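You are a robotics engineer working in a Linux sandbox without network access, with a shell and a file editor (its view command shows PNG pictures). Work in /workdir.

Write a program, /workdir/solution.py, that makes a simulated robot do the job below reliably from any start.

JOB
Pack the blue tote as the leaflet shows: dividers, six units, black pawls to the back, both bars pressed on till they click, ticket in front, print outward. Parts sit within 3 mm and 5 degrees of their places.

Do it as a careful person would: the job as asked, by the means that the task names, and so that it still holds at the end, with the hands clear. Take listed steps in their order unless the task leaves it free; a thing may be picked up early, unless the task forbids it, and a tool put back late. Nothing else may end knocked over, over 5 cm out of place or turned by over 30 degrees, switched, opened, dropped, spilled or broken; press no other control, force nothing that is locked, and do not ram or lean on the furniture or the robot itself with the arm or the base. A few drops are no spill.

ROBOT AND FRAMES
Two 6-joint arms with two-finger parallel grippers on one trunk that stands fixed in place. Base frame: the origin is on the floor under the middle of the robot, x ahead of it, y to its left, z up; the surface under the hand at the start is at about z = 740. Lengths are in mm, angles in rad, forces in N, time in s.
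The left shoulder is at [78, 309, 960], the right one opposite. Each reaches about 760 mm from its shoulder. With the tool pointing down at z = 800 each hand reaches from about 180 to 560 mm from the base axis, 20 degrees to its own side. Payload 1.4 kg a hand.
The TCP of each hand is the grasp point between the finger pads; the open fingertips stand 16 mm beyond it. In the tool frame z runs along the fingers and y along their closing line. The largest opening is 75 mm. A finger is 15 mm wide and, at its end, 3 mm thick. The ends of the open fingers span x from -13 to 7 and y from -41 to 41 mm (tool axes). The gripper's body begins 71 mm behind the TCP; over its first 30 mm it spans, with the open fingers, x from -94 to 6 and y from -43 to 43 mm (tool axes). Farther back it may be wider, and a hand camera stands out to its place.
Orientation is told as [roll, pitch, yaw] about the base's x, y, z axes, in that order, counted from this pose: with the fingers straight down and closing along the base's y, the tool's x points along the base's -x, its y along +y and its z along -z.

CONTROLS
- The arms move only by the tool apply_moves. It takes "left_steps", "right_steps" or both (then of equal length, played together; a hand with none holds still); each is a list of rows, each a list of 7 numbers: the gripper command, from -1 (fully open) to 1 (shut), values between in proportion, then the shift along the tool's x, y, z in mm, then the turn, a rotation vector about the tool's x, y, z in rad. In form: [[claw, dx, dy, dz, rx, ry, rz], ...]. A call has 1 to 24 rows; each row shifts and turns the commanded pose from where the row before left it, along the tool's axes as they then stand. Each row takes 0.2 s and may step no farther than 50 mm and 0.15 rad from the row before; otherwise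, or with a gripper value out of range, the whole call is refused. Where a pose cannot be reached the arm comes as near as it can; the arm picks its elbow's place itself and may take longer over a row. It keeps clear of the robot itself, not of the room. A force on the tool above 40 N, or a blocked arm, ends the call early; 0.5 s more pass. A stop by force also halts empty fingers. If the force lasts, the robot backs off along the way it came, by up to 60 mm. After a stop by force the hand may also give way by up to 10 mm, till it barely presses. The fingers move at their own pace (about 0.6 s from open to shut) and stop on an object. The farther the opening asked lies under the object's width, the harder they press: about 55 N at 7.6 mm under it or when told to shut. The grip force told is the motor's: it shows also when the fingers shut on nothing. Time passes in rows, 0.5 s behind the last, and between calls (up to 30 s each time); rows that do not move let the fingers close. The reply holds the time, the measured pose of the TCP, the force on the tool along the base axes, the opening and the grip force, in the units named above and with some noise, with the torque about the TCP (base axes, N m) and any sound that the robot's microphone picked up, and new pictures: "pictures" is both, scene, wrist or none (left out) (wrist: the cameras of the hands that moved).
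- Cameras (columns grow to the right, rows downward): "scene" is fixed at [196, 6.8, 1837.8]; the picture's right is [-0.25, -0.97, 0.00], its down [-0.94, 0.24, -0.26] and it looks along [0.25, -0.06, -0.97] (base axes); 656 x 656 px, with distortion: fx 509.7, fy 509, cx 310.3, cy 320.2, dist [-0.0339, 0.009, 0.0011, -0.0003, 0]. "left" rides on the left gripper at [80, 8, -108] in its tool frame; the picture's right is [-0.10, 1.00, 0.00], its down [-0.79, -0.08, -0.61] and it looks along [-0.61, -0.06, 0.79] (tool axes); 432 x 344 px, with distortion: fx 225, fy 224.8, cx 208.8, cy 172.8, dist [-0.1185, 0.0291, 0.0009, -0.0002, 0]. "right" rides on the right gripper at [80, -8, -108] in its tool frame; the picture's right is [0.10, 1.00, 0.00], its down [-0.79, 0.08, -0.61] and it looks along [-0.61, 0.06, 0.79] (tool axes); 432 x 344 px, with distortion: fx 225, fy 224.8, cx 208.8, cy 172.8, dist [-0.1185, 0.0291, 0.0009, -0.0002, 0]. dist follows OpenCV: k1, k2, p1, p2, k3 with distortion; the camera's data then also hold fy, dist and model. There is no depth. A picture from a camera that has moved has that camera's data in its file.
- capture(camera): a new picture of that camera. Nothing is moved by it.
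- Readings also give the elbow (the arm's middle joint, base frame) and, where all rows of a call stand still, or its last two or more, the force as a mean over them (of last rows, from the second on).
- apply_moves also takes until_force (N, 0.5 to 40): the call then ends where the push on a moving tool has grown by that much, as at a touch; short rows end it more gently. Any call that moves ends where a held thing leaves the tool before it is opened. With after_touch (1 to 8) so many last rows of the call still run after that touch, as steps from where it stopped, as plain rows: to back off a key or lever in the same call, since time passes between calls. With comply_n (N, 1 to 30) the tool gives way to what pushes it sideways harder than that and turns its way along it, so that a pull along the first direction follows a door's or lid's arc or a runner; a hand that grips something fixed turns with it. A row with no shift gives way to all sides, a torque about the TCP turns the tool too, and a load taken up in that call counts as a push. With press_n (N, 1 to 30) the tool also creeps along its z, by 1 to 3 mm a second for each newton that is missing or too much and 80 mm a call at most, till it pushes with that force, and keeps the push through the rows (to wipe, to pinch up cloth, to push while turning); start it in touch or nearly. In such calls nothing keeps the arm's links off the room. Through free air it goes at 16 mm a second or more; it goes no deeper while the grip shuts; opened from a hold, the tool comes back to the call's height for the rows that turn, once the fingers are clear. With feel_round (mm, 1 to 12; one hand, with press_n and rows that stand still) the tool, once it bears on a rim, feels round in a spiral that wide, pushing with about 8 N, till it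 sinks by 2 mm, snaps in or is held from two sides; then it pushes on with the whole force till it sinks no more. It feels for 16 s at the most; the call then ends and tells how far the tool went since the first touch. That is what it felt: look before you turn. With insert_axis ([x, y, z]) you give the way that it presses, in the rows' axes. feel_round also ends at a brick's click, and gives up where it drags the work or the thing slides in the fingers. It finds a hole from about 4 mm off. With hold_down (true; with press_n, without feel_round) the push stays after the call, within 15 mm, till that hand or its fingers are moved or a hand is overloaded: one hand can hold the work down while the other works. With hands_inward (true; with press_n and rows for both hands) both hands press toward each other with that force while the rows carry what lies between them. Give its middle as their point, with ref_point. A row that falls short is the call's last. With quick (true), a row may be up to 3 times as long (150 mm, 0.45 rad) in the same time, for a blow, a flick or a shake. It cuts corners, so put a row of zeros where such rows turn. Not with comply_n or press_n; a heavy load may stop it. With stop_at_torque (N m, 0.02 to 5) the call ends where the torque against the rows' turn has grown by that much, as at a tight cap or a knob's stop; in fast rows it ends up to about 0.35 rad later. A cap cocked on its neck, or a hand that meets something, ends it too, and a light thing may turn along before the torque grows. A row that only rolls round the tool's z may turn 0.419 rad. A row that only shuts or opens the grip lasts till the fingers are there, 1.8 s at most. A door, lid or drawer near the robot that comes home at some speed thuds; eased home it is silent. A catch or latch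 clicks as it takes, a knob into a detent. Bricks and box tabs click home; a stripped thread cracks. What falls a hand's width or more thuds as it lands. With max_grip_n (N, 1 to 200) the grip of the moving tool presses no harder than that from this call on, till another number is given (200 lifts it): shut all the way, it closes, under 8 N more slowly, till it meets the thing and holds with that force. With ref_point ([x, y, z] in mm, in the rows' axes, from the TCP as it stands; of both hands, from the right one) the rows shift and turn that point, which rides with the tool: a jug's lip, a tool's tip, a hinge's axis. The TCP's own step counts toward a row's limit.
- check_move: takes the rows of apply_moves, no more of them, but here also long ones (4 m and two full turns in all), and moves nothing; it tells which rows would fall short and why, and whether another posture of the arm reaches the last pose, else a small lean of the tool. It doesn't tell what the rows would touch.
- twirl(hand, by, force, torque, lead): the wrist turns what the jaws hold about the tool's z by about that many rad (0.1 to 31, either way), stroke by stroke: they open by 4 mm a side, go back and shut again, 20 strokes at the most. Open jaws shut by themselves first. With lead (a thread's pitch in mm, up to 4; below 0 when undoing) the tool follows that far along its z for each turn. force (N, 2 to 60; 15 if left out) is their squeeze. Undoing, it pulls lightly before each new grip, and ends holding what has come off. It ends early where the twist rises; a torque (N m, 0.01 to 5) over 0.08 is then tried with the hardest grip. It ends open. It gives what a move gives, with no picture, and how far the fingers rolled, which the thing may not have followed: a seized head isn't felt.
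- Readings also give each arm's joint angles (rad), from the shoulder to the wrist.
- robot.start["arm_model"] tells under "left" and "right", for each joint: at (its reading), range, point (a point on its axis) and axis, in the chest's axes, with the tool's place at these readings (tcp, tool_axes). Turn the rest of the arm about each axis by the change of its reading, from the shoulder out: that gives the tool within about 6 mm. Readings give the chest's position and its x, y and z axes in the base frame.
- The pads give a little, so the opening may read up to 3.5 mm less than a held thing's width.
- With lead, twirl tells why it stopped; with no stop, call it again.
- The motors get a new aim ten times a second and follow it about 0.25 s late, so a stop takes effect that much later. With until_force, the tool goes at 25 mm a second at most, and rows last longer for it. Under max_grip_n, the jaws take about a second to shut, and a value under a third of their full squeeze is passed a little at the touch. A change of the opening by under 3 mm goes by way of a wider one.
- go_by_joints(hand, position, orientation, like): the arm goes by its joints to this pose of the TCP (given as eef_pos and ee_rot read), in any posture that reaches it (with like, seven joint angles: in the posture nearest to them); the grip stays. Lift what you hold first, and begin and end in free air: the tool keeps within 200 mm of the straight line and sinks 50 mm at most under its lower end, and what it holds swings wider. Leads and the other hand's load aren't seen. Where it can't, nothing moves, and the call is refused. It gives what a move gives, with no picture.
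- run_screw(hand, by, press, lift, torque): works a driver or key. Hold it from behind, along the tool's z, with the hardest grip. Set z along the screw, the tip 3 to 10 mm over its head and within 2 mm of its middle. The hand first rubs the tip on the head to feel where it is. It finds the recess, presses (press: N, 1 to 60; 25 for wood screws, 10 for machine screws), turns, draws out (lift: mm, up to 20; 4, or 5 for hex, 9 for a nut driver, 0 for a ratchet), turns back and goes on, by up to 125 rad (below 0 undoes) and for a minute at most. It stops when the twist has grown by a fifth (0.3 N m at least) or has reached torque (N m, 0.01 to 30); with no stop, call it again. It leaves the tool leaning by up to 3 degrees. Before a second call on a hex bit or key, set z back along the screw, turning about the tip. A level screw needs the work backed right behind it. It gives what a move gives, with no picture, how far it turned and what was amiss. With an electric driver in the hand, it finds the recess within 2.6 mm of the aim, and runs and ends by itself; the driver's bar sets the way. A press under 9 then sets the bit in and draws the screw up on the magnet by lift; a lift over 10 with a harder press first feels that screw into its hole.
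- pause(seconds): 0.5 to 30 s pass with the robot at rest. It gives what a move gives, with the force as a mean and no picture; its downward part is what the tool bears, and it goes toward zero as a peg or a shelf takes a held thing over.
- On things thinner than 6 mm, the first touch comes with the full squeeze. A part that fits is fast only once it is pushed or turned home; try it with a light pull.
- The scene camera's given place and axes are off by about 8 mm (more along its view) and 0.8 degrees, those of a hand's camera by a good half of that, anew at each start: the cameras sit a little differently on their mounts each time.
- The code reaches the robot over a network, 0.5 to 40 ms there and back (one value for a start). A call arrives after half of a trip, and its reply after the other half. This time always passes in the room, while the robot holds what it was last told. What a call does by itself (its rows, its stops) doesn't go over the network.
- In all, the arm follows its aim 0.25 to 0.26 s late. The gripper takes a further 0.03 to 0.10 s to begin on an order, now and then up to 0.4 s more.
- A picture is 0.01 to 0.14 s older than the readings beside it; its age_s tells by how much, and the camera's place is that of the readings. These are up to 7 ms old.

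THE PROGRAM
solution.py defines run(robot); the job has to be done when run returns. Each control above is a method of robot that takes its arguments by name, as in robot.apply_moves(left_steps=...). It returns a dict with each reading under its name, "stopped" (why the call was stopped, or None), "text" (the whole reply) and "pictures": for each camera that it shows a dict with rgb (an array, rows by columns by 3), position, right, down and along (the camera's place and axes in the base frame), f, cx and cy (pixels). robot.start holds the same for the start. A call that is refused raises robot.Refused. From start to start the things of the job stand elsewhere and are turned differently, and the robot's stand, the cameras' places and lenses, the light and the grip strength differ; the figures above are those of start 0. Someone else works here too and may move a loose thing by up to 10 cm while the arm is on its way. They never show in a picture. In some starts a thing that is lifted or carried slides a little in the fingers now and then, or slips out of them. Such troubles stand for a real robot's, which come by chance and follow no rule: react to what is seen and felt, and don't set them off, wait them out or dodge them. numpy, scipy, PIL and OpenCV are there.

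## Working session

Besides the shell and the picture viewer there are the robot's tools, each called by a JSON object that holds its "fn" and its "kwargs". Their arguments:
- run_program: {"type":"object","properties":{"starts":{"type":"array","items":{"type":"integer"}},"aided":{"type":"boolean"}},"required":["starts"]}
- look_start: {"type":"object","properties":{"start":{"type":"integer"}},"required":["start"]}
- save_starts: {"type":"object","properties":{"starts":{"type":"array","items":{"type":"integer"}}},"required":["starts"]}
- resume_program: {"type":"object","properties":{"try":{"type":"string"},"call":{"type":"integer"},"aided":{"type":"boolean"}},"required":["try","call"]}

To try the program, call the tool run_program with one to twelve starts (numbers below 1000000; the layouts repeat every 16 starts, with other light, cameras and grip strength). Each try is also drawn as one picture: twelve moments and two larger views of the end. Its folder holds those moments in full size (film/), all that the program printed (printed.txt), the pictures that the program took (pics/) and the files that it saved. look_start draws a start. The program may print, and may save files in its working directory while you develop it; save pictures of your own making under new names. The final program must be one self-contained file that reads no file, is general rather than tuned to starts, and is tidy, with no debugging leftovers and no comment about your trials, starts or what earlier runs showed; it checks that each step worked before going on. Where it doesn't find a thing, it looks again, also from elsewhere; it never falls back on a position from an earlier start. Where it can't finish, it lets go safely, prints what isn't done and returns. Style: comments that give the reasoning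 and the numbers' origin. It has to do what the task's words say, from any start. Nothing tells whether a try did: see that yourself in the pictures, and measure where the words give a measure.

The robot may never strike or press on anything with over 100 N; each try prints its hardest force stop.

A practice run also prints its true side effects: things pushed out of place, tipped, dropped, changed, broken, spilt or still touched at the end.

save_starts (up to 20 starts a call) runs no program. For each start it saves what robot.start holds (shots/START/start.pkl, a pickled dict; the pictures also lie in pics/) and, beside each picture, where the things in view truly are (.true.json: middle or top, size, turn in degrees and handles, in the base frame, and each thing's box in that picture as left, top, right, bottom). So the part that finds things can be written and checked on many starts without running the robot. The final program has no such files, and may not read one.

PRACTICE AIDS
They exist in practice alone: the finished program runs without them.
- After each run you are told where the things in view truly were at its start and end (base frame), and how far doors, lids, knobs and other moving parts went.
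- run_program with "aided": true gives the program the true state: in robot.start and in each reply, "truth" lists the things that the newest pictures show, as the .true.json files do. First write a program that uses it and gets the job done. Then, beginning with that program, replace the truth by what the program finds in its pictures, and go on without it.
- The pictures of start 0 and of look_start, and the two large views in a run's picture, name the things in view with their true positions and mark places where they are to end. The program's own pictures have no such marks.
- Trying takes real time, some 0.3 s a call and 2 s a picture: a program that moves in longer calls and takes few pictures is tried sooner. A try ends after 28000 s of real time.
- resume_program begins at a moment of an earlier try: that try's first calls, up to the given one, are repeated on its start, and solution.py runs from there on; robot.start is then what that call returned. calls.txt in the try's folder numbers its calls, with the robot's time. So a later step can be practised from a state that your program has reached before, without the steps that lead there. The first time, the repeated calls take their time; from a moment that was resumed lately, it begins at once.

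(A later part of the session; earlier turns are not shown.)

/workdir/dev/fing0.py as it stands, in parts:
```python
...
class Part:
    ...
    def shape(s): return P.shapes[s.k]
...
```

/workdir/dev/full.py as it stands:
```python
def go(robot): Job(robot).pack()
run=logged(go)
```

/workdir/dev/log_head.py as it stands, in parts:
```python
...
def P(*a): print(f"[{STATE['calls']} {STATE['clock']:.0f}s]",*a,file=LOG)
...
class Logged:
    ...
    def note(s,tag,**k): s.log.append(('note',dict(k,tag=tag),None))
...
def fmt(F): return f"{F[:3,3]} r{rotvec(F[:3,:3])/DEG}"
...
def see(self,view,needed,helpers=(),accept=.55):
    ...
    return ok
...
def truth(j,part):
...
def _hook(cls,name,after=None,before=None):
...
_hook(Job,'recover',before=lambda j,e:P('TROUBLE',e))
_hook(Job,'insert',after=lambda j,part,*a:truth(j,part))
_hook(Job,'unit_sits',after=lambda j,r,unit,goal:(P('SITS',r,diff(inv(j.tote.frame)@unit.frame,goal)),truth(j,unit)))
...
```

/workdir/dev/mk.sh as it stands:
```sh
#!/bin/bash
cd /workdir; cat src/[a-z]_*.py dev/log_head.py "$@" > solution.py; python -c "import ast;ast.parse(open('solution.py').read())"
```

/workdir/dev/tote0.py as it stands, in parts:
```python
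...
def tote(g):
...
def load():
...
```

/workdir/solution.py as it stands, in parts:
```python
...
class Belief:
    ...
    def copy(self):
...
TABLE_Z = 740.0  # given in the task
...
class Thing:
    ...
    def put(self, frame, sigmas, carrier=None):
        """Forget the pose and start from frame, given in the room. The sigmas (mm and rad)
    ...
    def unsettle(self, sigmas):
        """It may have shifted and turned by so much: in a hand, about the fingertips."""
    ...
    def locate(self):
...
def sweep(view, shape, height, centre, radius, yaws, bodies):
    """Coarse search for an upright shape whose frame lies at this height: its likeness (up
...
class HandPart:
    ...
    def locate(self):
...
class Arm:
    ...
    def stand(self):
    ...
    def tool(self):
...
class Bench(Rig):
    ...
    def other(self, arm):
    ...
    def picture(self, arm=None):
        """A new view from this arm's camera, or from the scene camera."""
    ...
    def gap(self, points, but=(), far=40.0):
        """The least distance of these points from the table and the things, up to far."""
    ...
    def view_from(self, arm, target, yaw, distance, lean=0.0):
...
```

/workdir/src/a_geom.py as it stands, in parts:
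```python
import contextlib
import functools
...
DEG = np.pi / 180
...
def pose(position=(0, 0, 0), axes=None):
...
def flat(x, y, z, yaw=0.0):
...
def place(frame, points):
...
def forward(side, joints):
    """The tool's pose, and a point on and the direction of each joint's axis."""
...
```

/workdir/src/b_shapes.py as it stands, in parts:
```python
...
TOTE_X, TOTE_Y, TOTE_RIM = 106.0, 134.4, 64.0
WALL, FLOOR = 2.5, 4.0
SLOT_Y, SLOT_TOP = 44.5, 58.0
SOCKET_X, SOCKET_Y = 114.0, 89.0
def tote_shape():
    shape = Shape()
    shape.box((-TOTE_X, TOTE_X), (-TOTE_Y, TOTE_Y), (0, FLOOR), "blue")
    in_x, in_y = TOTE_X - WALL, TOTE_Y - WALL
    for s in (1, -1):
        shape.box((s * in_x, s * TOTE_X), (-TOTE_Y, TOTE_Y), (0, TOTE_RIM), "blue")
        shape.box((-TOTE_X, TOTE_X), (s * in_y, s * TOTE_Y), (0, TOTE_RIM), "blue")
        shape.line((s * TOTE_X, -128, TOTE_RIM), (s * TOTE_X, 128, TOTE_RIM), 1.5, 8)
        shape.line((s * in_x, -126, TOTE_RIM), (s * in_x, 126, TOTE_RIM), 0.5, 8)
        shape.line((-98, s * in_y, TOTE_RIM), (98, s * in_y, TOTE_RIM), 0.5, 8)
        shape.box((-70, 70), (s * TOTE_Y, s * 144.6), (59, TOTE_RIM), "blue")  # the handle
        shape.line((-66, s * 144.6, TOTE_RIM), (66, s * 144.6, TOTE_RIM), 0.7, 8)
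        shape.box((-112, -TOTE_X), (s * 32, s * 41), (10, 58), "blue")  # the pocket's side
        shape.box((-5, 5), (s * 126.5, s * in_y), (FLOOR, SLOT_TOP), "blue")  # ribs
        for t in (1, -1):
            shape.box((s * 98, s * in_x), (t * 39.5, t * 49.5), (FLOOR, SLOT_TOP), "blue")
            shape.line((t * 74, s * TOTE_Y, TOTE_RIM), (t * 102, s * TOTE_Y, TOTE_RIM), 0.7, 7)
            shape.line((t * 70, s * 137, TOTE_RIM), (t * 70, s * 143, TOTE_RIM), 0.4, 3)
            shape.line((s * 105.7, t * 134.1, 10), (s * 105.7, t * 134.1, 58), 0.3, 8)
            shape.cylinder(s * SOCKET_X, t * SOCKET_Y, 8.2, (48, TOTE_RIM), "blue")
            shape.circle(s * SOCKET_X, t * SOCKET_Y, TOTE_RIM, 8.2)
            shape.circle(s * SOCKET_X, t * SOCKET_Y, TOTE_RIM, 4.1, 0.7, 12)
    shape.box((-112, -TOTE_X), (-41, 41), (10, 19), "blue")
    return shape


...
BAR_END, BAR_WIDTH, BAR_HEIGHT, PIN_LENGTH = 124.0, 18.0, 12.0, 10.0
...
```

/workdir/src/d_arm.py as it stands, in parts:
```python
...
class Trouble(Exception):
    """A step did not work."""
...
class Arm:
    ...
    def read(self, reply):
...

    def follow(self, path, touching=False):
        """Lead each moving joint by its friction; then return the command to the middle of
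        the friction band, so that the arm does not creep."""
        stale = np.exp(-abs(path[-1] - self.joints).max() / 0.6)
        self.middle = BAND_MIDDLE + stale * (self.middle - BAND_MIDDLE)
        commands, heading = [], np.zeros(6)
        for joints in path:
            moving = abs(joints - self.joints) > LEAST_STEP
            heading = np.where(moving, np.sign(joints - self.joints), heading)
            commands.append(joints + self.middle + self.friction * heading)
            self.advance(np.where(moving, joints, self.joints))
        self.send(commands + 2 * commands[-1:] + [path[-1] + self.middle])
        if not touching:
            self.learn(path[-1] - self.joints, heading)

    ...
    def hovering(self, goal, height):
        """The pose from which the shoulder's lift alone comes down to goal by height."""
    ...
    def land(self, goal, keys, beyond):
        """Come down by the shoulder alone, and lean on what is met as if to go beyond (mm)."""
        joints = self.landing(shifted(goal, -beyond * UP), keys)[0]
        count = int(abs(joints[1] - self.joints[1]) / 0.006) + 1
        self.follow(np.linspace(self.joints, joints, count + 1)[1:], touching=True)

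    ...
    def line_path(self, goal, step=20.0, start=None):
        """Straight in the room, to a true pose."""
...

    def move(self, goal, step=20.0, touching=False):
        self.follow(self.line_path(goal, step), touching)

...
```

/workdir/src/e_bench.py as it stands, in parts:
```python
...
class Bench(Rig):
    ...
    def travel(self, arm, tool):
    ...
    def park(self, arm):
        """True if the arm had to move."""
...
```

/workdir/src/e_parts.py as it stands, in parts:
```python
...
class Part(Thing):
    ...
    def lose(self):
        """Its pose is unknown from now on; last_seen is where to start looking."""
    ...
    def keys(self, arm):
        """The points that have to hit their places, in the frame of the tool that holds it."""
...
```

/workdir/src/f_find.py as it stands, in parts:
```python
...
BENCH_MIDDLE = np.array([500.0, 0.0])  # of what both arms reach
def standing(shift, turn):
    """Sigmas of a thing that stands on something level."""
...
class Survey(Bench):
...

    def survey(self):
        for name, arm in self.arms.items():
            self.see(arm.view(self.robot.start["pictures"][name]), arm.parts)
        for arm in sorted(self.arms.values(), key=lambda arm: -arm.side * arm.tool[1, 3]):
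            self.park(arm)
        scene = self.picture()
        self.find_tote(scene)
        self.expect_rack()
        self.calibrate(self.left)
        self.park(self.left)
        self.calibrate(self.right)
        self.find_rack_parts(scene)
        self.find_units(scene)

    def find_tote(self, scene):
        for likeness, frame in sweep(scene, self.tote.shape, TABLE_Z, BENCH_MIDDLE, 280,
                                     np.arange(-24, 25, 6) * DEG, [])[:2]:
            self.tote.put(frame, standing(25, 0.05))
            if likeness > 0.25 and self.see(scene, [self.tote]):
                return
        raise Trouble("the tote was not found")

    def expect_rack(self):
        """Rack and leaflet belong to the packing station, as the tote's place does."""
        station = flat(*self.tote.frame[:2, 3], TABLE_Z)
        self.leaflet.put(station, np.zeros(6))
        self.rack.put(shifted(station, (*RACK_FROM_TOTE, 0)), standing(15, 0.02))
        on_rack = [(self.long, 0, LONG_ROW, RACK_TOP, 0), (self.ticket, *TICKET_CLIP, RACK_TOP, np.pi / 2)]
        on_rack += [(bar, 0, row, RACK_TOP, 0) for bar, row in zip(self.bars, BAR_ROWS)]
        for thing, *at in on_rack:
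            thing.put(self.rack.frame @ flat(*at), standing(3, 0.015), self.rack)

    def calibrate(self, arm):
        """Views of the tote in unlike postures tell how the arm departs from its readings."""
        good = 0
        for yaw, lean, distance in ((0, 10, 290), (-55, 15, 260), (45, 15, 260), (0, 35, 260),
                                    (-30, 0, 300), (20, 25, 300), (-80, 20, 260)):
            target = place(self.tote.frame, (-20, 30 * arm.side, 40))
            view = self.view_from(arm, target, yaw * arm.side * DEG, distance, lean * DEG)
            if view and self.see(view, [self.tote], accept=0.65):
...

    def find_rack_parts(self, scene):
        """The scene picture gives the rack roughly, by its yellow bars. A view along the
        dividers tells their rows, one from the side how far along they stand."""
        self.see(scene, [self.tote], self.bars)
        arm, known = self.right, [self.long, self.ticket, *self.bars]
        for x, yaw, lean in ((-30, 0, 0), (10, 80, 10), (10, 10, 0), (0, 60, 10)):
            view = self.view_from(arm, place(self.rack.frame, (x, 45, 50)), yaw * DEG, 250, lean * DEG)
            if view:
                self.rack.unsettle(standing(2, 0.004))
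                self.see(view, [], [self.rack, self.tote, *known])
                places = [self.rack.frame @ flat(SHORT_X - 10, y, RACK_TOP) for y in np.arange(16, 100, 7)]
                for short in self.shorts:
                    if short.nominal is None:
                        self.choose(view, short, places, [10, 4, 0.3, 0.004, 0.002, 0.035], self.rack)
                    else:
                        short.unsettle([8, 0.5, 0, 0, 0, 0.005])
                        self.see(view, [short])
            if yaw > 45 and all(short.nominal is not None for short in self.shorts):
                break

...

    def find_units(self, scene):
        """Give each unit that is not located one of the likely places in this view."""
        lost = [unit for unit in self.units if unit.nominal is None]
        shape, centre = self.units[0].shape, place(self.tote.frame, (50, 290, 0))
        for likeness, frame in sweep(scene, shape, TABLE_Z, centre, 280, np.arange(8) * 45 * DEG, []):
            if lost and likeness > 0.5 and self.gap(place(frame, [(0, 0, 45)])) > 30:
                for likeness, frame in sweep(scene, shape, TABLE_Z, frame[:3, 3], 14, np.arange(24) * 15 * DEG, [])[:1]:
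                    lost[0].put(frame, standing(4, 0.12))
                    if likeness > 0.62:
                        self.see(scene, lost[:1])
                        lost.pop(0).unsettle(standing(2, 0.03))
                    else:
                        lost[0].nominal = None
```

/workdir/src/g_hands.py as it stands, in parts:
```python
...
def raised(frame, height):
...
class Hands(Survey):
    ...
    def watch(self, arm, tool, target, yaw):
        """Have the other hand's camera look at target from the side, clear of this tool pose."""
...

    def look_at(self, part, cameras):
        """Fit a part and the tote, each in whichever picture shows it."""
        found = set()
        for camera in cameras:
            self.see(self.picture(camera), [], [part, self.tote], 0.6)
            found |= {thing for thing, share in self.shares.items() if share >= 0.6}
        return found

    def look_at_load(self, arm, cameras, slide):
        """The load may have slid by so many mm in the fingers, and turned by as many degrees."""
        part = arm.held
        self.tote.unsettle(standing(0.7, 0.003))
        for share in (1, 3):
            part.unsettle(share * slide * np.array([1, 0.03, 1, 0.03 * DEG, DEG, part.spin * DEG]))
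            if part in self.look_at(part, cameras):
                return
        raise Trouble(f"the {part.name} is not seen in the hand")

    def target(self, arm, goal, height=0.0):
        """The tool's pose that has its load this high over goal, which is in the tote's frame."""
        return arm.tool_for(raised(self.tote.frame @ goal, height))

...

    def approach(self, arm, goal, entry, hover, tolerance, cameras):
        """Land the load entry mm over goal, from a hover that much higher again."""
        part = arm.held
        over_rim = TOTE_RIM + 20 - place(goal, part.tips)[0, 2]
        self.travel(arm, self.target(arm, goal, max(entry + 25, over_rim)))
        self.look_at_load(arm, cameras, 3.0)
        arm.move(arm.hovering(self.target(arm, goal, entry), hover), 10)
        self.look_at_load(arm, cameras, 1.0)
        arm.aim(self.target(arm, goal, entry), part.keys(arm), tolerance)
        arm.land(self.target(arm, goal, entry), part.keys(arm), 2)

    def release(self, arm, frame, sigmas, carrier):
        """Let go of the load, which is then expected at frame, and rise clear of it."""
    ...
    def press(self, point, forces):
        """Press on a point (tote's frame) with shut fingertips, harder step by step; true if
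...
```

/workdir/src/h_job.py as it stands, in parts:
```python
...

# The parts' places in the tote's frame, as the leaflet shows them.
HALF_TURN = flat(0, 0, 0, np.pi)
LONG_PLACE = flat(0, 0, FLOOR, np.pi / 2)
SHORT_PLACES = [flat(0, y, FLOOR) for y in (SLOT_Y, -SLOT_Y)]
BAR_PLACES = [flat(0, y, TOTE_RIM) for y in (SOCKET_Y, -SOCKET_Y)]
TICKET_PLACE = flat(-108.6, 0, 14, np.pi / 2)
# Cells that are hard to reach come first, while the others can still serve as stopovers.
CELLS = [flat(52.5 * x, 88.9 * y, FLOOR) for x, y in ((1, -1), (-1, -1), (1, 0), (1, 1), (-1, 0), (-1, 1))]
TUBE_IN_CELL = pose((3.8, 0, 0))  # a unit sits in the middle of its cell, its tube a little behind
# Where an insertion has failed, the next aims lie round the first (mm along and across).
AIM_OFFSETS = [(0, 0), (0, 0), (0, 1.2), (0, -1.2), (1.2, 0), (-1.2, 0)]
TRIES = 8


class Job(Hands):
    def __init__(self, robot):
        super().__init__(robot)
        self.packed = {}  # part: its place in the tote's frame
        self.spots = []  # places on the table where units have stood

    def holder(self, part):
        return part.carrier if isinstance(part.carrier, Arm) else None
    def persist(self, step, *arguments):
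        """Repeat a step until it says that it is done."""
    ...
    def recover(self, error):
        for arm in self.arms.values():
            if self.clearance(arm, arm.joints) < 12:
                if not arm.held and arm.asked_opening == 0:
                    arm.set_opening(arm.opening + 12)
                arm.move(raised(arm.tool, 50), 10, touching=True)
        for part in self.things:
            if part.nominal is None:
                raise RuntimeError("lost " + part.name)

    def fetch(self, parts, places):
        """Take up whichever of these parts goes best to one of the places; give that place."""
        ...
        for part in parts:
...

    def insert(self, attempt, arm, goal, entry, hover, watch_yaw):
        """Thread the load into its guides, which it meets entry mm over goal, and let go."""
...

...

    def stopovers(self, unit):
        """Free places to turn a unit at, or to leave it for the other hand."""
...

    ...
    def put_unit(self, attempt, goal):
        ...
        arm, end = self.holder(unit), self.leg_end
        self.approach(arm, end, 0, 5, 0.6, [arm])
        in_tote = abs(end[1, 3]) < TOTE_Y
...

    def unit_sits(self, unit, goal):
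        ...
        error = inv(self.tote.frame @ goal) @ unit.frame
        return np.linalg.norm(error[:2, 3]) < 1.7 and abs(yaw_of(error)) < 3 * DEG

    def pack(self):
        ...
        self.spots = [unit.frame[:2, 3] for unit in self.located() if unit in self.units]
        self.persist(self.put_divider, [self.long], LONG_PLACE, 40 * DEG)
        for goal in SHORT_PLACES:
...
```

```bash
cd /workdir; for s in 7 1; do grep -E "PICK left unit|PICK right unit|TRUTH unit|land 2|SITS|TROUBLE" runs/013_start$s/log.txt | sed -n '/PICK.*unit/,$p' | cut -c1-175 | sed 's/\[74[0-9.]*, 79[0-9.]*\]//; s/| est.*//' | head -44; done
```

```text
[127 238s] PICK left unit [571.9 232.2] 3 tip [ 3.8 -2.2 37.6] lean 45
[148 276s]   land 2 err [ 1.3 -0.7  3.3  1.3 -0.6  2.9  1.3 -0.6  3.2] F [ 2.6 -1.7 -0.6] 
[153 281s] SITS False [ 1.8 -0.5  0.2] r[-0.   0.   0.3]
[153 281s] TRUTH unit [605.0, -75.0, 771.0] -178.0 0  tote ([551.0, 15.0], -90.0) 
[153 281s] PICK right unit [608.2 -72.8] 0 tip [ 3.   1.1 36.7] lean 35
[174 319s]   land 2 err [-0.6  0.3  0.4 -0.6  0.3  0.8 -0.6  0.3  1.1] F [ 3.2  1.7 -0.2] 
[179 324s] SITS True [0.6 1.1 0. ] r[-0.  -0.  -0.5]
[179 324s] TRUTH unit [604.0, -74.0, 771.0] 179.0 0  tote ([551.0, 15.0], -90.0) 
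[179 324s] PICK left unit [438.4 348. ] 172 tip [ 0.9 -2.3 36.2] lean 30
[198 366s]   land 2 err [ 2.1 -0.1  1.3  2.  -0.3  1.3  2.2 -0.3  1.3] F [-3.2  2.8 -1.1] 
[203 371s] SITS False [ 2.1 -0.9  0.1] r[-0.   0.  -0.5]
[203 371s] TRUTH unit [501.0, -75.0, 771.0] 179.0 0  tote ([551.0, 15.0], -90.0) 
[203 371s] PICK right unit [502.  -73.1] -1 tip [ 0.3  0.1 34.7] lean 15
[225 409s]   land 2 err [-0.2 -0.8 -0.1 -0.1 -0.6 -0.1 -0.4 -0.6 -0.1] F [-1.9 -2.5 -0.8] 
[230 414s] SITS True [-0.3 -0.4 -0. ] r[-0.  -0.  -0.6]
[230 414s] TRUTH unit [498.0, -75.0, 771.0] 179.0 0  tote ([551.0, 15.0], -90.0) 
[230 414s] PICK left unit [441.7 229.5] -176 tip [ 1.2  0.2 33.6] lean 5
[250 451s]   land 2 err [0.  0.3 0.3 0.2 0.2 0.4 0.2 0.4 0.2] F [-1.4  0.   1.9] 
[255 456s] SITS False [-165.7  329.5   -4.2] r[-0.1 -0.2 90.1]
[255 456s] TRUTH unit [442.0, 342.0, 767.0] -90.0 0  tote ([551.0, 15.0], -90.0) 
[255 456s] PICK left unit [439.4 347.9] 90 tip [ 2.7 -1.6 36.7] lean 35
[277 500s]   land 2 err [0.9 0.3 2.  1.  0.4 2.1 0.9 0.4 2. ] F [ 3.3 -1.1 -0.6] 
[282 505s] SITS True [-1.3 -0.8 -0.1] r[ 0.  -0.   0.8]
[282 505s] TRUTH unit [602.0, 15.0, 771.0] -180.0 0  tote ([551.0, 15.0], -90.0) 
[282 505s] PICK left unit [714.6 362.2] -12 tip [ 3.7  3.1 44.5] lean 50
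[298 533s]   land 2 err [ 0.2  1.  -0.2  0.2  1.  -0.2  0.3  1.   0.1] F [-2.3  2.4  0.3] 
[303 538s] SITS True [0.  1.2 0.1] r[-0.  -0.   0.4]
[303 538s] TRUTH unit [603.0, 105.0, 771.0] -179.0 0  tote ([551.0, 15.0], -90.0) 
[303 538s] PICK left unit [571. 368.] 179 tip [-0.6 -3.5 40.6] lean -10
[326 587s]   land 2 err [-0.1 -0.1 -0.3 -0.1 -0.1 -0.3 -0.1 -0.1 -0.2] F [ 2.3 -1.1 -0.3] 
[331 592s] SITS False [-1.9 -0.4 -0. ] r[-0.  -0.   0.1]
[331 592s] TRUTH unit [497.0, 14.0, 771.0] 180.0 0  tote ([551.0, 15.0], -90.0) 
[331 592s] PICK left unit [497.9  16.8] 0 tip [ 0.9 -0.5 35.2] lean 20
[347 617s]   land 2 err [0.5 0.4 0.8 0.6 0.6 0.5 0.4 0.6 0.7] F [ 0.  -0.4  0. ] 
[352 622s] SITS True [-1.7  0.1 -0.1] r[ 0.  -0.   1.2]
[352 622s] TRUTH unit [497.0, 15.0, 771.0] -179.0 0  tote ([551.0, 15.0], -90.0) 
[352 622s] PICK left unit [710.9 244.9] -179 tip [-4.3  0.8 37.6] lean 45
[367 650s]   land 2 err [0.7 0.6 0.3 0.6 0.6 0.3 0.7 0.5 0.2] F [-0.8 -0.4  0.4] 
[372 655s] SITS False [-63.6 241.7  -3.6] r[ -0.1  -0.1 135.3]
[372 655s] TRUTH unit [442.0, 342.0, 767.0] -45.0 0  tote ([551.0, 15.0], -90.0) 
[372 655s] PICK left unit [437.6 347.8] 135 tip [-0.3  0.3 34.1] lean 10
[391 691s]   land 2 err [-0.5  0.1  1.6 -0.4  0.2  1.5 -0.5  0.2  1.6] F [-0.5  0.5  1.1] 
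[396 696s] SITS True [-1.1  0.2 -0.1] r[ 0.  -0.  -0.1]
[396 696s] TRUTH unit [498.0, 103.0, 771.0] -180.0 0  tote ([551.0, 15.0], -90.0) 
[132 242s] PICK left unit [452.3 242.4] 6 tip [ 0.9 -2.3 42.8] lean 30
[149 271s] TROUBLE the unit is not seen in the hand
[155 279s] TROUBLE the unit is not seen in the hand
[161 288s] TROUBLE the unit is not seen in the hand
[175 308s]   land 2 err [-0.4  0.5  2.2 -0.5  0.3  2.2 -0.3  0.3  2.2] F [-3.4  1.3  0. ] 
[180 313s] SITS True [-0.6 -0.2  0. ] r[-0.  -0.  -0.5]
[180 313s] TRUTH unit [504.0, -71.0, 771.0] -180.0 0  tote ([452.0, 17.0], -90.0) 
[180 313s] PICK left unit [346.1 339.9] 177 tip [-0.  -0.3 34.7] lean 15
[198 353s]   land 2 err [-0.9  0.1 -0.6 -0.9  0.2 -0.3 -0.9  0.2 -0.7] F [-1.5  1.4  0.2] 
[203 358s] SITS True [-1.6  0.2  0. ] r[-0.  -0.  -0.2]
[203 358s] TRUTH unit [398.0, -72.0, 771.0] -180.0 0  tote ([452.0, 17.0], -90.0) 
[203 358s] PICK left unit [461.3 368.4] -172 tip [-0.  -1.1 35.2] lean 20
[220 397s]   land 2 err [ 1.2 -0.8  0.   1.2 -0.8 -0.   1.3 -0.8  0.9] F [1.  0.4 0.5] 
[225 402s] SITS True [ 1.1  0.8 -0.1] r[-0.   0.   0.4]
[225 402s] TRUTH unit [506.0, 17.0, 771.0] -180.0 0  tote ([452.0, 17.0], -90.0) 
[225 402s] PICK left unit [332.1 232.9] 176 tip [-0.2  1.2 33.6] lean 5
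[244 444s]   land 2 err [ 0.1 -0.9  0.2  0.1 -0.9  0.1  0.1 -0.9  0.1] F [ 2.  -1.1  0.3] 
[249 448s] SITS True [-0.4 -1.2  0. ] r[ 0.  -0.  -0.6]
[249 448s] TRUTH unit [505.0, 106.0, 771.0] 180.0 0  tote ([452.0, 17.0], -90.0) 
[249 448s] PICK left unit [598.  244.4] -178 tip [-2.2 -3.7 41.2] lean -15
[271 490s]   land 2 err [-0.4  0.6 -0.8 -0.4  0.6 -0.6 -0.4  0.6 -0.8] F [-2.2  0.   0.3] 
[276 495s] SITS True [ 0.6  0.3 -0. ] r[ 0. -0.  0.]
[276 495s] TRUTH unit [399.0, 17.0, 771.0] -180.0 0  tote ([452.0, 17.0], -90.0) 
[276 495s] PICK left unit [663.5 354.3] -16 tip [ 3.   1.1 36.7] lean 35
[294 526s]   land 2 err [-0.2 -0.1  0.1 -0.2 -0.   0.2 -0.3 -0.   0.2] F [-1.3  2.3  0.8] 
[299 531s] SITS True [-0.6 -0.  -0.1] r[ 0.  -0.  -0.5]
[299 531s] TRUTH unit [398.0, 105.0, 771.0] 180.0 0  tote ([452.0, 17.0], -90.0) 
[324 576s]   land 2 err [-0.7 -0.4 -0.3 -0.7 -0.6 -0.3] F [ 0.7  0.1 -0.4] 
[365 644s]   land 2 err [ 0.9 -0.6  2.5  0.9  0.5  2.4] F [-1.3 -0.4 -0.4] 
[410 709s]   land 2 err [0.7 1.7 4.2 0.7 1.7 3.5] F [-0.6 -0.7  0.7] 
[414 714s] TROUBLE the ticket does not go in
[423 724s]   land 2 err [-0.1  0.6 -0.1 -0.1  0.6 -0.2] F [-1.5 -0.8  0.5] 
[435 736s] TROUBLE the ticket is not seen in its place
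```

```bash
cd /workdir; python - <<'E'
import json
for s in (1,0):
    d=json.load(open(f'shots/{s}/pics/000_scene.true.json')); print(d.keys())
    for t in d['things']:
        if s==1 or 'unit' not in t['name']: print({k:v for k,v in t.items() if k!='box'})
    break
E
cat runs/013_start7/printed.txt | head -30; ls start0 start0/pics
```

```text
dict_keys(['time_s', 'things'])
{'name': 'long divider', 'centre': [440.0, -253.0, 777.0], 'size': [262.0, 3.0, 50.0], 'yaw': 0.0, 'tilt': 0, 'foot_top_z': [752.0, 802.0]}
{'name': 'short divider', 'centre': [475.0, -177.0, 777.0], 'size': [205.0, 3.0, 50.0], 'yaw': 0.0, 'tilt': 0, 'foot_top_z': [752.0, 802.0]}
{'name': 'short divider', 'centre': [458.0, -218.0, 777.0], 'size': [205.0, 3.0, 50.0], 'yaw': -4.0, 'tilt': 0, 'foot_top_z': [752.0, 802.0]}
{'name': 'finished ratchet unit', 'centre': [338.0, 230.0, 767.0], 'size': [90.0, 76.0, 54.0], 'yaw': -3.0, 'tilt': 0, 'foot_top_z': [740.0, 794.0]}
{'name': 'finished ratchet unit', 'centre': [352.0, 337.0, 767.0], 'size': [90.0, 76.0, 54.0], 'yaw': -3.0, 'tilt': 0, 'foot_top_z': [740.0, 794.0]}
{'name': 'finished ratchet unit', 'centre': [450.0, 239.0, 767.0], 'size': [90.0, 76.0, 54.0], 'yaw': -174.0, 'tilt': 0, 'foot_top_z': [740.0, 794.0]}
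{'name': 'finished ratchet unit', 'centre': [467.0, 365.0, 767.0], 'size': [90.0, 76.0, 54.0], 'yaw': 8.0, 'tilt': 0, 'foot_top_z': [740.0, 794.0]}
{'name': 'finished ratchet unit', 'centre': [603.0, 241.0, 767.0], 'size': [90.0, 76.0, 54.0], 'yaw': 3.0, 'tilt': 0, 'foot_top_z': [740.0, 794.0]}
{'name': 'finished ratchet unit', 'centre': [661.0, 352.0, 767.0], 'size': [90.0, 76.0, 54.0], 'yaw': 163.0, 'tilt': 0, 'foot_top_z': [740.0, 794.0]}
{'name': 'lot ticket', 'centre': [328.0, -198.0, 789.0], 'size': [74.0, 2.0, 74.0], 'yaw': -90.0, 'tilt': 0, 'foot_top_z': [752.0, 826.0]}
{'name': 'yellow stacking bar', 'centre': [440.0, -291.0, 753.0], 'size': [18.0, 248.0, 22.0], 'yaw': -90.0, 'tilt': 0, 'foot_top_z': [742.0, 764.0]}
{'name': 'yellow stacking bar', 'centre': [440.0, -331.0, 753.0], 'size': [18.0, 248.0, 22.0], 'yaw': -90.0, 'tilt': 0, 'foot_top_z': [742.0, 764.0]}
{'name': 'blue tote', 'centre': [452.0, 15.0, 772.0], 'size': [290.0, 245.0, 64.0], 'yaw': -90.0, 'tilt': 0, 'foot_top_z': [740.0, 804.0]}
{'name': 'folded blue t-shirt', 'centre': [318.0, 603.0, 769.0], 'size': [286.0, 372.0, 20.0], 'yaw': -89.0, 'tilt': 0, 'foot_top_z': [756.0, 781.0]}
{'name': 'folded blue t-shirt', 'centre': [325.0, 606.0, 749.0], 'size': [286.0, 372.0, 20.0], 'yaw': -91.0, 'tilt': 0, 'foot_top_z': [736.0, 762.0]}
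{'name': 'leaflet', 'centre': [695.0, -29.0, 873.0], 'size': [420.0, 193.0, 265.0], 'yaw': -91.0, 'tilt': 0, 'foot_top_z': [740.0, 1005.0]}
start0:
pics

start0/pics:
000_left.json
000_left.png
000_right.json
000_right.png
000_scene.json
000_scene.png
```

```bash
cd /workdir; python - <<'E'
import cv2
a=cv2.imread('runs/013_start7/film.png'); print(a.shape)
h,w=a.shape[:2]
c=a[int(h*0.55):]
cv2.imwrite('v/a.png',cv2.resize(c,None,fx=1300/w,fy=1300/w,interpolation=cv2.INTER_AREA))
E
```

```text
(1000, 1280, 3)
```

View /workdir/v/a.png

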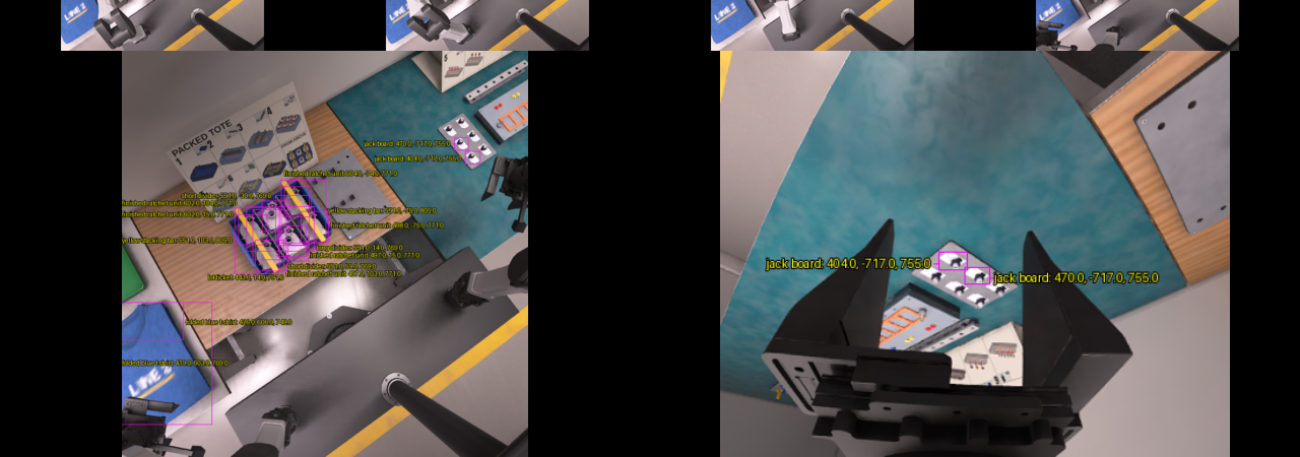

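```bash
cd /workdir; cat dev/leaf.py; cat dev/data.py | head -40; ls -la dev/leaf*.pkl; python - <<'E'
import pickle
for f in ('leaf','leafA'):
    d=pickle.load(open(f'/workdir/dev/{f}.pkl','rb')); print(type(d), getattr(d,'shape',None), len(d))
E
grep -l -i leaf dev/*.py
```

```text
from lib import *
from data import rect
S=pickle.load(open('S7.pkl','rb')); sc=12; a=np.radians(27); ey=np.array([np.sin(a),0,np.cos(a)]); ex=np.array([0,-1.,0])
ims=[]
for r in S:
    for c in S[r]:
        if c.p['tag']!='leaf': continue
        y0={'007_start5':-222,'007_start13':-197}[r]
        im=rect(c,np.array([149,y0,0])+ey*62,ex,ey,120,110,sc); ims.append(np.clip(im,0,255).astype(np.uint8))
pickle.dump(ims,open('leaf.pkl','wb'))
sheet(ims,cols=6,sc=.2,labels=range(20))
import pickle, numpy as np, cv2
from kin import *
np.set_printoptions(precision=2,suppress=True,linewidth=170)
def views(run):
    L=pickle.load(open(f'/workdir/runs/{run}/log.pkl','rb')); out=[]
    for n,k,r in L:
        if n=='capture':
            c=k['camera']; p=dict(r['pictures'][c]); p['cam']=c; p['last']=k['last']; p['cmd']=k['cmd']; p['truth']=r.get('truth'); out.append(p)
    return out,L[0][2]
def sheet(ims,out='/workdir/v/a.png',cols=3,sc=1.0,labels=None):
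    ims=[cv2.resize(i,None,fx=sc,fy=sc,interpolation=cv2.INTER_CUBIC) if sc!=1 else i.copy() for i in ims]
    h=max(i.shape[0] for i in ims); w=max(i.shape[1] for i in ims); rows=(len(ims)+cols-1)//cols
    W=np.zeros((rows*h,cols*w,3),np.uint8)
    for k,i in enumerate(ims):
        i=np.ascontiguousarray(i)
        if labels: cv2.putText(i,str(labels[k]),(3,14),0,.5,(255,255,0),1)
        W[k//cols*h:k//cols*h+i.shape[0],k%cols*w:k%cols*w+i.shape[1]]=i
    cv2.imwrite(out,W[...,::-1])
from vis0 import Cam, samp
def rect(c,o,ex,ey,w,h,sc):
    """view of the plane through o; ex = picture right, ey = picture up"""
    u,v=np.meshgrid(np.arange(-w/2,w/2,1/sc),-np.arange(-h/2,h/2,1/sc))
    P=np.array(o,float)+u[...,None]*np.array(ex,float)+v[...,None]*np.array(ey,float)
    uv=c.proj(P).astype(np.float32)
    return cv2.remap(c.img,uv[...,0],uv[...,1],cv2.INTER_CUBIC)
def grid(im,w,h,sc,st=10,lab=2,off=(0,0),sg=(1,1),al=.25):
    im=np.clip(im,0,255).astype(np.uint8).copy(); ov=im.copy(); tx=[]
    for k in range(-200,200):
        x=int(round((sg[0]*(k*st-off[0])+w/2)*sc)); y=int(round((h/2-sg[1]*(k*st-off[1]))*sc))
        if 0<=x<im.shape[1]:
            ov[:,x]=(255,255,0) if k%lab==0 else (255,255,255)
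            if k%lab==0: tx.append((k*st,(x+1,im.shape[0]-3)))
        if 0<=y<im.shape[0]:
            ov[y]=(255,255,0) if k%lab==0 else (255,255,255)
            if k%lab==0: tx.append((k*st,(1,y-2)))
    im=cv2.addWeighted(im,1-al,ov,al,0)
    for t,p in tx: cv2.putText(im,str(t),p,0,.4,(255,255,0),1)
    return im
-rw-r--r-- 1 agent agent 68429498 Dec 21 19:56 dev/leaf.pkl
-rw-r--r-- 1 agent agent 45619366 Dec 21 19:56 dev/leafA.pkl
<class 'list'> None 12
<class 'numpy.ndarray'> (1320, 1440, 3) 1320
dev/e5.py
dev/leaf.py
dev/rack1.py
```

```bash
cd /workdir/dev; python - <<'E'
import pickle,cv2,numpy as np
from data import grid
a=pickle.load(open('leafA.pkl','rb')); a=np.clip(a,0,255).astype(np.uint8)
cv2.imwrite('/workdir/v/a.png',cv2.resize(a,None,fx=.7,fy=.7,interpolation=cv2.INTER_AREA)[...,::-1])
E
```

```text
(no output)
```

View /workdir/v/a.png

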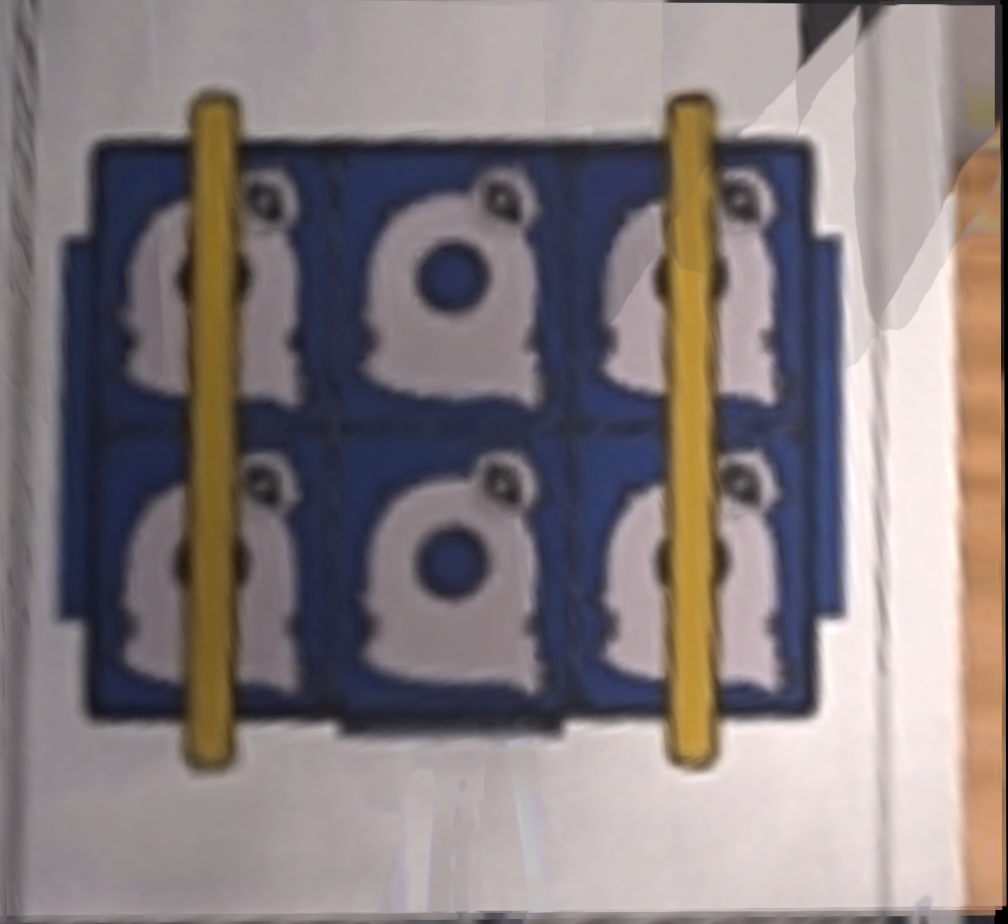

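```bash
cd /workdir; git init -q 2>/dev/null; printf 'runs\nshots\nv\n*.pkl\nstart0\n__pycache__\n' > .gitignore; git add -A >/dev/null 2>&1; git -c user.name=a -c user.email=a@b commit -qm "main line" ; python - <<'E'
import re
def sub(f,a,b,n=1):
    s=open(f).read(); assert s.count(a)>=1,(f,a); open(f,'w').write(s.replace(a,b) if n==0 else s.replace(a,b,n))
f='src/d_arm.py'
sub(f,'''    def follow(self, path, touching=False):
        """Lead each moving joint by its friction; then return the command to the middle of
        the friction band, so that the arm does not creep."""''','''    def follow(self, path, trust=np.inf):
        """Lead each moving joint by its friction; then return the command to the middle of
        the friction band, so that the arm does not creep. A miss of up to trust (mm) is put
        down to friction, a larger one to something in the way."""''')
sub(f,'''        if not touching:
            self.learn''','''        if np.linalg.norm((forward(self.side, path[-1])[0] - forward(self.side, self.joints)[0])[:3, 3]) < trust:
            self.learn''')
sub(f,"count + 1)[1:], touching=True)","count + 1)[1:], trust=0)")
sub(f,'''    def move(self, goal, step=20.0, touching=False):
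        self.follow(self.line_path(goal, step), touching)''','''    def move(self, goal, step=20.0, trust=np.inf):
        self.follow(self.line_path(goal, step), trust)''')
sub('src/b_shapes.py',"(s * 32, s * 41), (10, 58)","(s * 32, s * 41), (10, POCKET_TOP)")
sub('src/b_shapes.py',"SLOT_Y, SLOT_TOP = 44.5, 58.0","SLOT_Y, SLOT_TOP, POCKET_TOP = 44.5, 58.0, 55.0")
f='src/g_hands.py'
sub(f,"touching=True","trust=0",0)
sub(f,'''    def approach(self, arm, goal, entry, hover, tolerance, cameras):
        """Land the load entry mm over goal, from a hover that much higher again."""
        part = arm.held
        over_rim = TOTE_RIM + 20 - place(goal, part.tips)[0, 2]
        self.travel(arm, self.target(arm, goal, max(entry + 25, over_rim)))
        self.look_at_load(arm, cameras, 3.0)
        arm.move(arm.hovering(self.target(arm, goal, entry), hover), 10)
        self.look_at_load(arm, cameras, 1.0)
        arm.aim(self.target(arm, goal, entry), part.keys(arm), tolerance)
        arm.land(self.target(arm, goal, entry), part.keys(arm), 2)
''','''    def approach(self, arm, goal, hover, beyond, cameras, aside=np.eye(4)):
        """Land the load at goal from a hover so many mm over it, or over a place aside of it."""
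        part, lane = arm.held, aside @ goal
        self.travel(arm, self.target(arm, lane, max(25, TOTE_RIM + 20 - place(goal, part.tips)[0, 2])))
        self.look_at_load(arm, cameras, 3.0)
        arm.move(arm.hovering(self.target(arm, lane), hover), 10)
        self.look_at_load(arm, cameras, 1.0)
        arm.aim(self.target(arm, goal), part.keys(arm), 0.6)
        arm.land(self.target(arm, goal), part.keys(arm), beyond)

    def thread(self, arm, goal):
        """Slide the load down its guides in short strokes, each begun in line, till it stops.
        A whole stroke against a stop leans on it with only some 5 N."""
        end = np.inf
        while end > -5 and self.misfit(arm.held, goal)[:, 2].max() < end + 6:
            misfit = self.misfit(arm.held, goal)
            if abs(misfit[:, :2]).max() > 1.4:
                arm.move(self.target(arm, goal, misfit[:, 2].mean()), trust=3.5)
            end = max(misfit[:, 2].mean() - 14, -5)
            arm.move(self.target(arm, goal, end), 4, trust=3.5)
''')
f='src/h_job.py'
s=open(f).read()
a=s.index("    def insert("); b=s.index("    def stopovers(")
s=s[:a]+'''    def insert(self, attempt, parts, seat):
        """Thread one of these parts into its guides and let go; true if it then sits there."""
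        arm, goal = self.fetch([part for part in parts if part not in self.packed], seat.places)
        part, entry = arm.held, seat.entry - goal[2, 3]
        cameras = self.watch(arm, self.target(arm, goal, entry), place(self.tote.frame @ goal, (0, 0, entry)),
                             seat.watch_yaw * arm.side)
        aim = goal @ pose((*AIM_OFFSETS[attempt % len(AIM_OFFSETS)], 0))
        self.approach(arm, raised(pose((seat.snug / 2, 0, 0)) @ aim, entry), seat.hover, 1, cameras,
                      pose((-2 * seat.snug, 0, 0)))
        for offset in AIM_OFFSETS[1:]:
            self.thread(arm, pose((seat.snug, 0, 0)) @ aim)
            self.look_at_load(arm, cameras, 1.5)
            height = self.misfit(part, goal)[:, 2].max()
            if height < SEATED or height > entry - 6:
                break
            aim = goal @ pose((*offset, 0))
            arm.move(self.target(arm, aim, height + 7), 4, trust=3.5)
        if height >= SEATED:
            arm.move(raised(arm.tool, entry + 25 - height), 8, trust=0)
            raise Trouble(f"the {part.name} does not go in")
        self.release(arm, self.tote.frame @ goal, [0.8, 0.8, 2, 0.02, 0.02, 0.005], self.tote)
        if part not in self.look_at(part, cameras):
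            part.lose()
            raise Trouble(f"the {part.name} is not seen in its place")
        if abs(self.misfit(part, goal)).max() < SEATED:
            self.packed[part] = goal
        return part in self.packed

    def latch_bar(self, attempt, goal):
        """Both pins snap together, at some 15 N; pressing on one end does nothing."""
        return self.press(place(goal, (0, 0, BAR_HEIGHT)), (8, 12, 16, 20, 24))

'''+s[b:]
a=s.index("# The parts' places"); b=s.index("# Cells that")
s=s[:a]+'''HALF_TURN = flat(0, 0, 0, np.pi)

# A strip's places in the tote's frame, as the leaflet shows them, and the way there: the
# height at which its lower end meets the guides, the hover over that, the side from which
# the other hand watches, and how far (mm) it is held toward the wall behind it.
Seat = collections.namedtuple("Seat", "places entry hover watch_yaw snug")


def either_way(frame):
    return [frame, frame @ HALF_TURN]


LONG_SEAT = Seat(either_way(flat(0, 0, FLOOR, np.pi / 2)), SLOT_TOP - 1, 12, 40 * DEG, 0)
SHORT_SEATS = [Seat(either_way(flat(0, y, FLOOR)), SLOT_TOP - 1, 12, 75 * DEG, 0) for y in (SLOT_Y, -SLOT_Y)]
BAR_SEATS = [Seat(either_way(flat(0, y, TOTE_RIM)), TOTE_RIM + PIN_LENGTH, 7, 80 * DEG, 0)
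             for y in (SOCKET_Y, -SOCKET_Y)]
# The pocket ends 9 mm under the rim, so the tote's wall can guide the ticket into it.
TICKET_SEAT = Seat([flat(-108.5, 0, 14, np.pi / 2)], POCKET_TOP + 5, 1, 20 * DEG, 2.2)
SEATED = 3.8  # mm over its place: the cameras see a seated strip 1 to 2 mm high
'''+s[b:]
s=s.replace("AIM_OFFSETS = [(0, 0), (0, 0), (0, 1.2), (0, -1.2), (1.2, 0), (-1.2, 0)]","AIM_OFFSETS = [(0, 0), (0, 0), (1.2, 0), (-1.2, 0), (0, 1.2), (0, -1.2)]")
s=s.replace("self.approach(arm, end, 0, 5, 0.6, [arm])","self.approach(arm, end, 5, 3.5, [arm])")
s=s.replace("touching=True","trust=0").replace("< 1.7 and","< 2.0 and")
a=s.index("        self.persist(self.put_divider, [self.long]")
s=s[:a]+'''        self.persist(self.insert, [self.long], LONG_SEAT)
        for seat in SHORT_SEATS:
            self.persist(self.insert, self.shorts, seat)
        for cell in CELLS:
            self.persist(self.put_unit, cell @ TUBE_IN_CELL)
        for seat in BAR_SEATS:
            self.persist(self.insert, self.bars, seat)
            self.persist(self.latch_bar, seat.places[0])
        self.persist(self.insert, [self.ticket], TICKET_SEAT)
        for arm in self.arms.values():
            self.park(arm)
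'''
open(f,'w').write(s)
sub('src/a_geom.py',"import contextlib","import collections\nimport contextlib")
E
grep -n "TROUBLE the unit is not seen" -B4 runs/013_start1/log.txt | head -20 | cut -c1-170
```

```text
133-[146 268s]   load [ 57.6 -87.6  89.3] r[-1.1 -0.3  0.3] inhand [ 0.2 -0.1  0.1  0.1 -0.7 -0.2]
134-[147 271s]   move left by [ -0.1  -3.  -80.4] err [-1.2  0.1 -0.3] r[0.1 0.2 0.1] F [-0.8  0.6  0.9] 
135-[148 271s] see#70 True tote:0.82 doubt 2.2
136-[149 271s] see#71 True tote:0.82 doubt 0.7
137:[149 271s] TROUBLE the unit is not seen in the hand
--
140-[152 276s]   load [ 54.7 -88.4  87. ] r[ 0.   0.1 -0.1] inhand [ 0.3 -0.  -0.   0.1 -0.5 -0.2]
141-[153 279s]   move left by [  2.2  -1.1 -78.3] err [ 1.  -0.6 -3.5] r[-0.1  0.2  0.4] F [ 3.2 -3.1  1.4] 
142-[154 279s] see#73 True tote:0.87 doubt 2.2
143-[155 279s] see#74 True tote:0.87 doubt 5.5
144:[155 279s] TROUBLE the unit is not seen in the hand
--
147-[158 285s]   load [ 59.7 -90.2  85.2] r[-0.3 -0.4  0.1] inhand [ 0.4 -0.1  0.   0.1 -0.5 -0.2]
148-[159 288s]   move left by [ -2.2   0.4 -76.4] err [-0.6  0.8 -0.9] r[ 0.2  0.3 -0. ] F [ 1.3 -0.4  0.2] 
149-[160 288s] see#76 True tote:0.92 doubt 2.1
150-[161 288s] see#77 True tote:0.90 doubt 5.5
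151:[161 288s] TROUBLE the unit is not seen in the handbash: git: command not found
```

```bash
cd /workdir; mkdir -p bak; cp -r src bak/src_a; cat > dev/sub.py <<'E'
def sub(f,a,b,n=1):
    f='/workdir/'+f; s=open(f).read(); assert s.count(a)>=1,(f,a); open(f,'w').write(s.replace(a,b) if n==0 else s.replace(a,b,n))
def between(f,a,b,new):
    f='/workdir/'+f; s=open(f).read(); i=s.index(a); j=s.index(b,i) if b else len(s); open(f,'w').write(s[:i]+new+s[j:])
E
cd dev; python - <<'E'
from sub import *
f='src/h_job.py'
sub(f,"TOTE_RIM + PIN_LENGTH, 7","TOTE_RIM + PIN_LENGTH - 1, 7")
sub(f,"# height at which its lower end meets the guides, the hover","# height at which it has just met its guides, the hover")
between(f,"        for part in self.things:\n            if part.nominal is None","    def fetch",'''        self.find_lost()

''')
sub(f,'''        if part not in self.look_at(part, cameras):
            part.lose()''','''        if not self.look_at(part, cameras):
            part.lose()''')
f='src/g_hands.py'
between(f,"    def look_at(self","    def target",'''    def look_at(self, part, cameras):
        """Fit a part and the tote, each in whichever picture shows it. True if the part was
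        found, None if it is hidden from all these cameras."""
        shares = []
        for camera in cameras:
            self.see(self.picture(camera), [], [part, self.tote], 0.6)
            shares += [self.shares[part]] if part in self.shares else []
        return max(shares) >= 0.6 if shares else None

    def look_at_load(self, arm, cameras, slide):
        """The load may have slid by so many mm in the fingers, and turned by as many degrees.
        Where it is hidden, it is taken to sit as it was last seen."""
        part = arm.held
        self.tote.unsettle(standing(0.7, 0.003))
        for share in (1, 3):
            part.unsettle(share * slide * np.array([1, 0.03, 1, 0.03 * DEG, DEG, part.spin * DEG]))
            if self.look_at(part, cameras) in (True, None):
                return
        raise Trouble(f"the {part.name} is not seen in the hand")

''')
f='src/f_find.py'
between(f,"    def survey(self","    def expect_rack",'''    def survey(self):
        for name, arm in self.arms.items():
            self.see(arm.view(self.robot.start["pictures"][name]), arm.parts)
        overview = self.find_tote()
        self.expect_rack()
        self.see(overview, [self.tote], self.bars) if overview.fixed else None
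        self.calibrate(self.left)
        self.find_units()
        self.park(self.left)
        self.calibrate(self.right)
        self.find_rack_parts()

    def looks(self, centre):
        """Views of the bench round centre, from ever other places. The scene camera's comes
        first, unless it stands so low that the things hide each other."""
        if self.robot.start["pictures"]["scene"]["along"][2] < -0.7:
            for arm in sorted(self.arms.values(), key=lambda arm: -arm.side * arm.tool[1, 3]):
                self.park(arm)
            yield self.picture()
        for x, y, yaw in ((0, 0, 0), (110, 0, 20), (-110, 0, -20), (0, 200, 0), (0, -200, 0), (0, 0, 60)):
            target = np.r_[centre[:2] + (x, y), TABLE_Z + 20]
            arm = self.left if target[1] > -50 else self.right
            view = self.view_from(arm, target, yaw * arm.side * DEG, 360, 5 * DEG)
            if view:
                if self.tote.nominal is not None:
                    self.see(view, [], [self.tote])
                yield view

    def find_tote(self):
        for view in self.looks(BENCH_MIDDLE):
            for likeness, frame in sweep(view, self.tote.shape, TABLE_Z, BENCH_MIDDLE, 280,
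                                         np.arange(-24, 25, 6) * DEG, [])[:2]:
                self.tote.put(frame, standing(25, 0.05))
                if likeness > 0.25 and self.see(view, [self.tote]):
                    return view
            self.tote.nominal = None
        raise Trouble("the tote was not found")

''')
sub(f,'''    def find_rack_parts(self, scene):
        """The scene picture gives the rack roughly, by its yellow bars. A view along the
        dividers tells their rows, one from the side how far along they stand."""
        self.see(scene, [self.tote], self.bars)
''','''    def find_rack_parts(self):
        """A view along the dividers tells their rows, one from the side how far along they stand."""
''')
sub(f,"self.see(overview, [self.tote], self.bars) if overview.fixed else None","self.see(overview, [self.tote], self.bars)  # the yellow bars give the rack roughly")
between(f,"    def find_units(self",None,'''    def find_units(self, centre=None):
        """Give each unit that is not located one of the likely places."""
        lost = [unit for unit in self.units if unit.nominal is None]
        shape = self.units[0].shape
        centre = place(self.tote.frame, (50, 290, 0)) if centre is None else centre
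        for view in self.looks(centre):
            for likeness, frame in sweep(view, shape, TABLE_Z, centre, 280, np.arange(8) * 45 * DEG, []):
                if lost and likeness > 0.45 and self.gap(place(frame, [(0, 0, 45)])) > 30:
                    for likeness, frame in sweep(view, shape, TABLE_Z, frame[:3, 3], 14, np.arange(24) * 15 * DEG, [])[:1]:
                        lost[0].put(frame, standing(4, 0.12))
                        if likeness > 0.62:
                            self.see(view, lost[:1])
                            lost.pop(0).unsettle(standing(2, 0.03))
                        else:
                            lost[0].nominal = None
            if not lost:
                return
        raise Trouble("a unit was not found")

    def find_lost(self):
        for part in self.things:
            if part.nominal is None:
                self.search(part)

    def search(self, part):
        if part in self.units:
            return self.find_units(part.last_seen[:3, 3])
        raise Trouble(f"the {part.name} was not found")
''')
f='dev/log_head.py'
sub(f,"_hook(Job,'insert',after=lambda j,part,*a:truth(j,part))","""_release=Hands.release
def release(j,arm,*a):
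    STATE['released']=arm.held; _release(j,arm,*a)
Hands.release=release
_hook(Job,'insert',after=lambda j,r,*a:(P('INSERTED',r),truth(j,STATE['released'])))
_hook(Hands,'thread',after=lambda j,r,arm,goal:P('  threaded',j.misfit(arm.held,goal).ravel(),'F',arm.force))
_search=Survey.search
def search(j,part):
    P('SEARCH',part.name,fmt(part.last_seen)); j.robot.note('search',part=j.things.index(part),last=part.last_seen,state=_pickle.dumps(snapshot(j)))
    try: _search(j,part); P('FOUND',fmt(part.frame)); truth(j,part)
    except Trouble as e:
        for v in j.looks(part.last_seen[:3,3]): j.robot.note('look',camera=v.locate()[0])
        P('TRUTHS',[(t['centre'],t['yaw'],t['tilt']) for t in STATE['truth'] if part.name in t['name']])
        raise RuntimeError('lost '+part.name)
Survey.search=search
def snapshot(j):
    name=lambda c:None if c is None else c.name
    return dict(belief=j.belief.copy(),things=[(t.nominal,name(t.carrier),getattr(t,'last_seen',None)) for t in j.things],
        packed={j.things.index(p):g for p,g in j.packed.items()},spots=j.spots,
        arms={n:{k:getattr(a,k) for k in ('command','mount','joints','play','opening','asked_opening','middle','friction','adrift')} for n,a in j.arms.items()})""")
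E
cd ..; dev/mk.sh dev/full.py; python -m pyflakes solution.py 2>/dev/null | head
```

```text
(no output)
```

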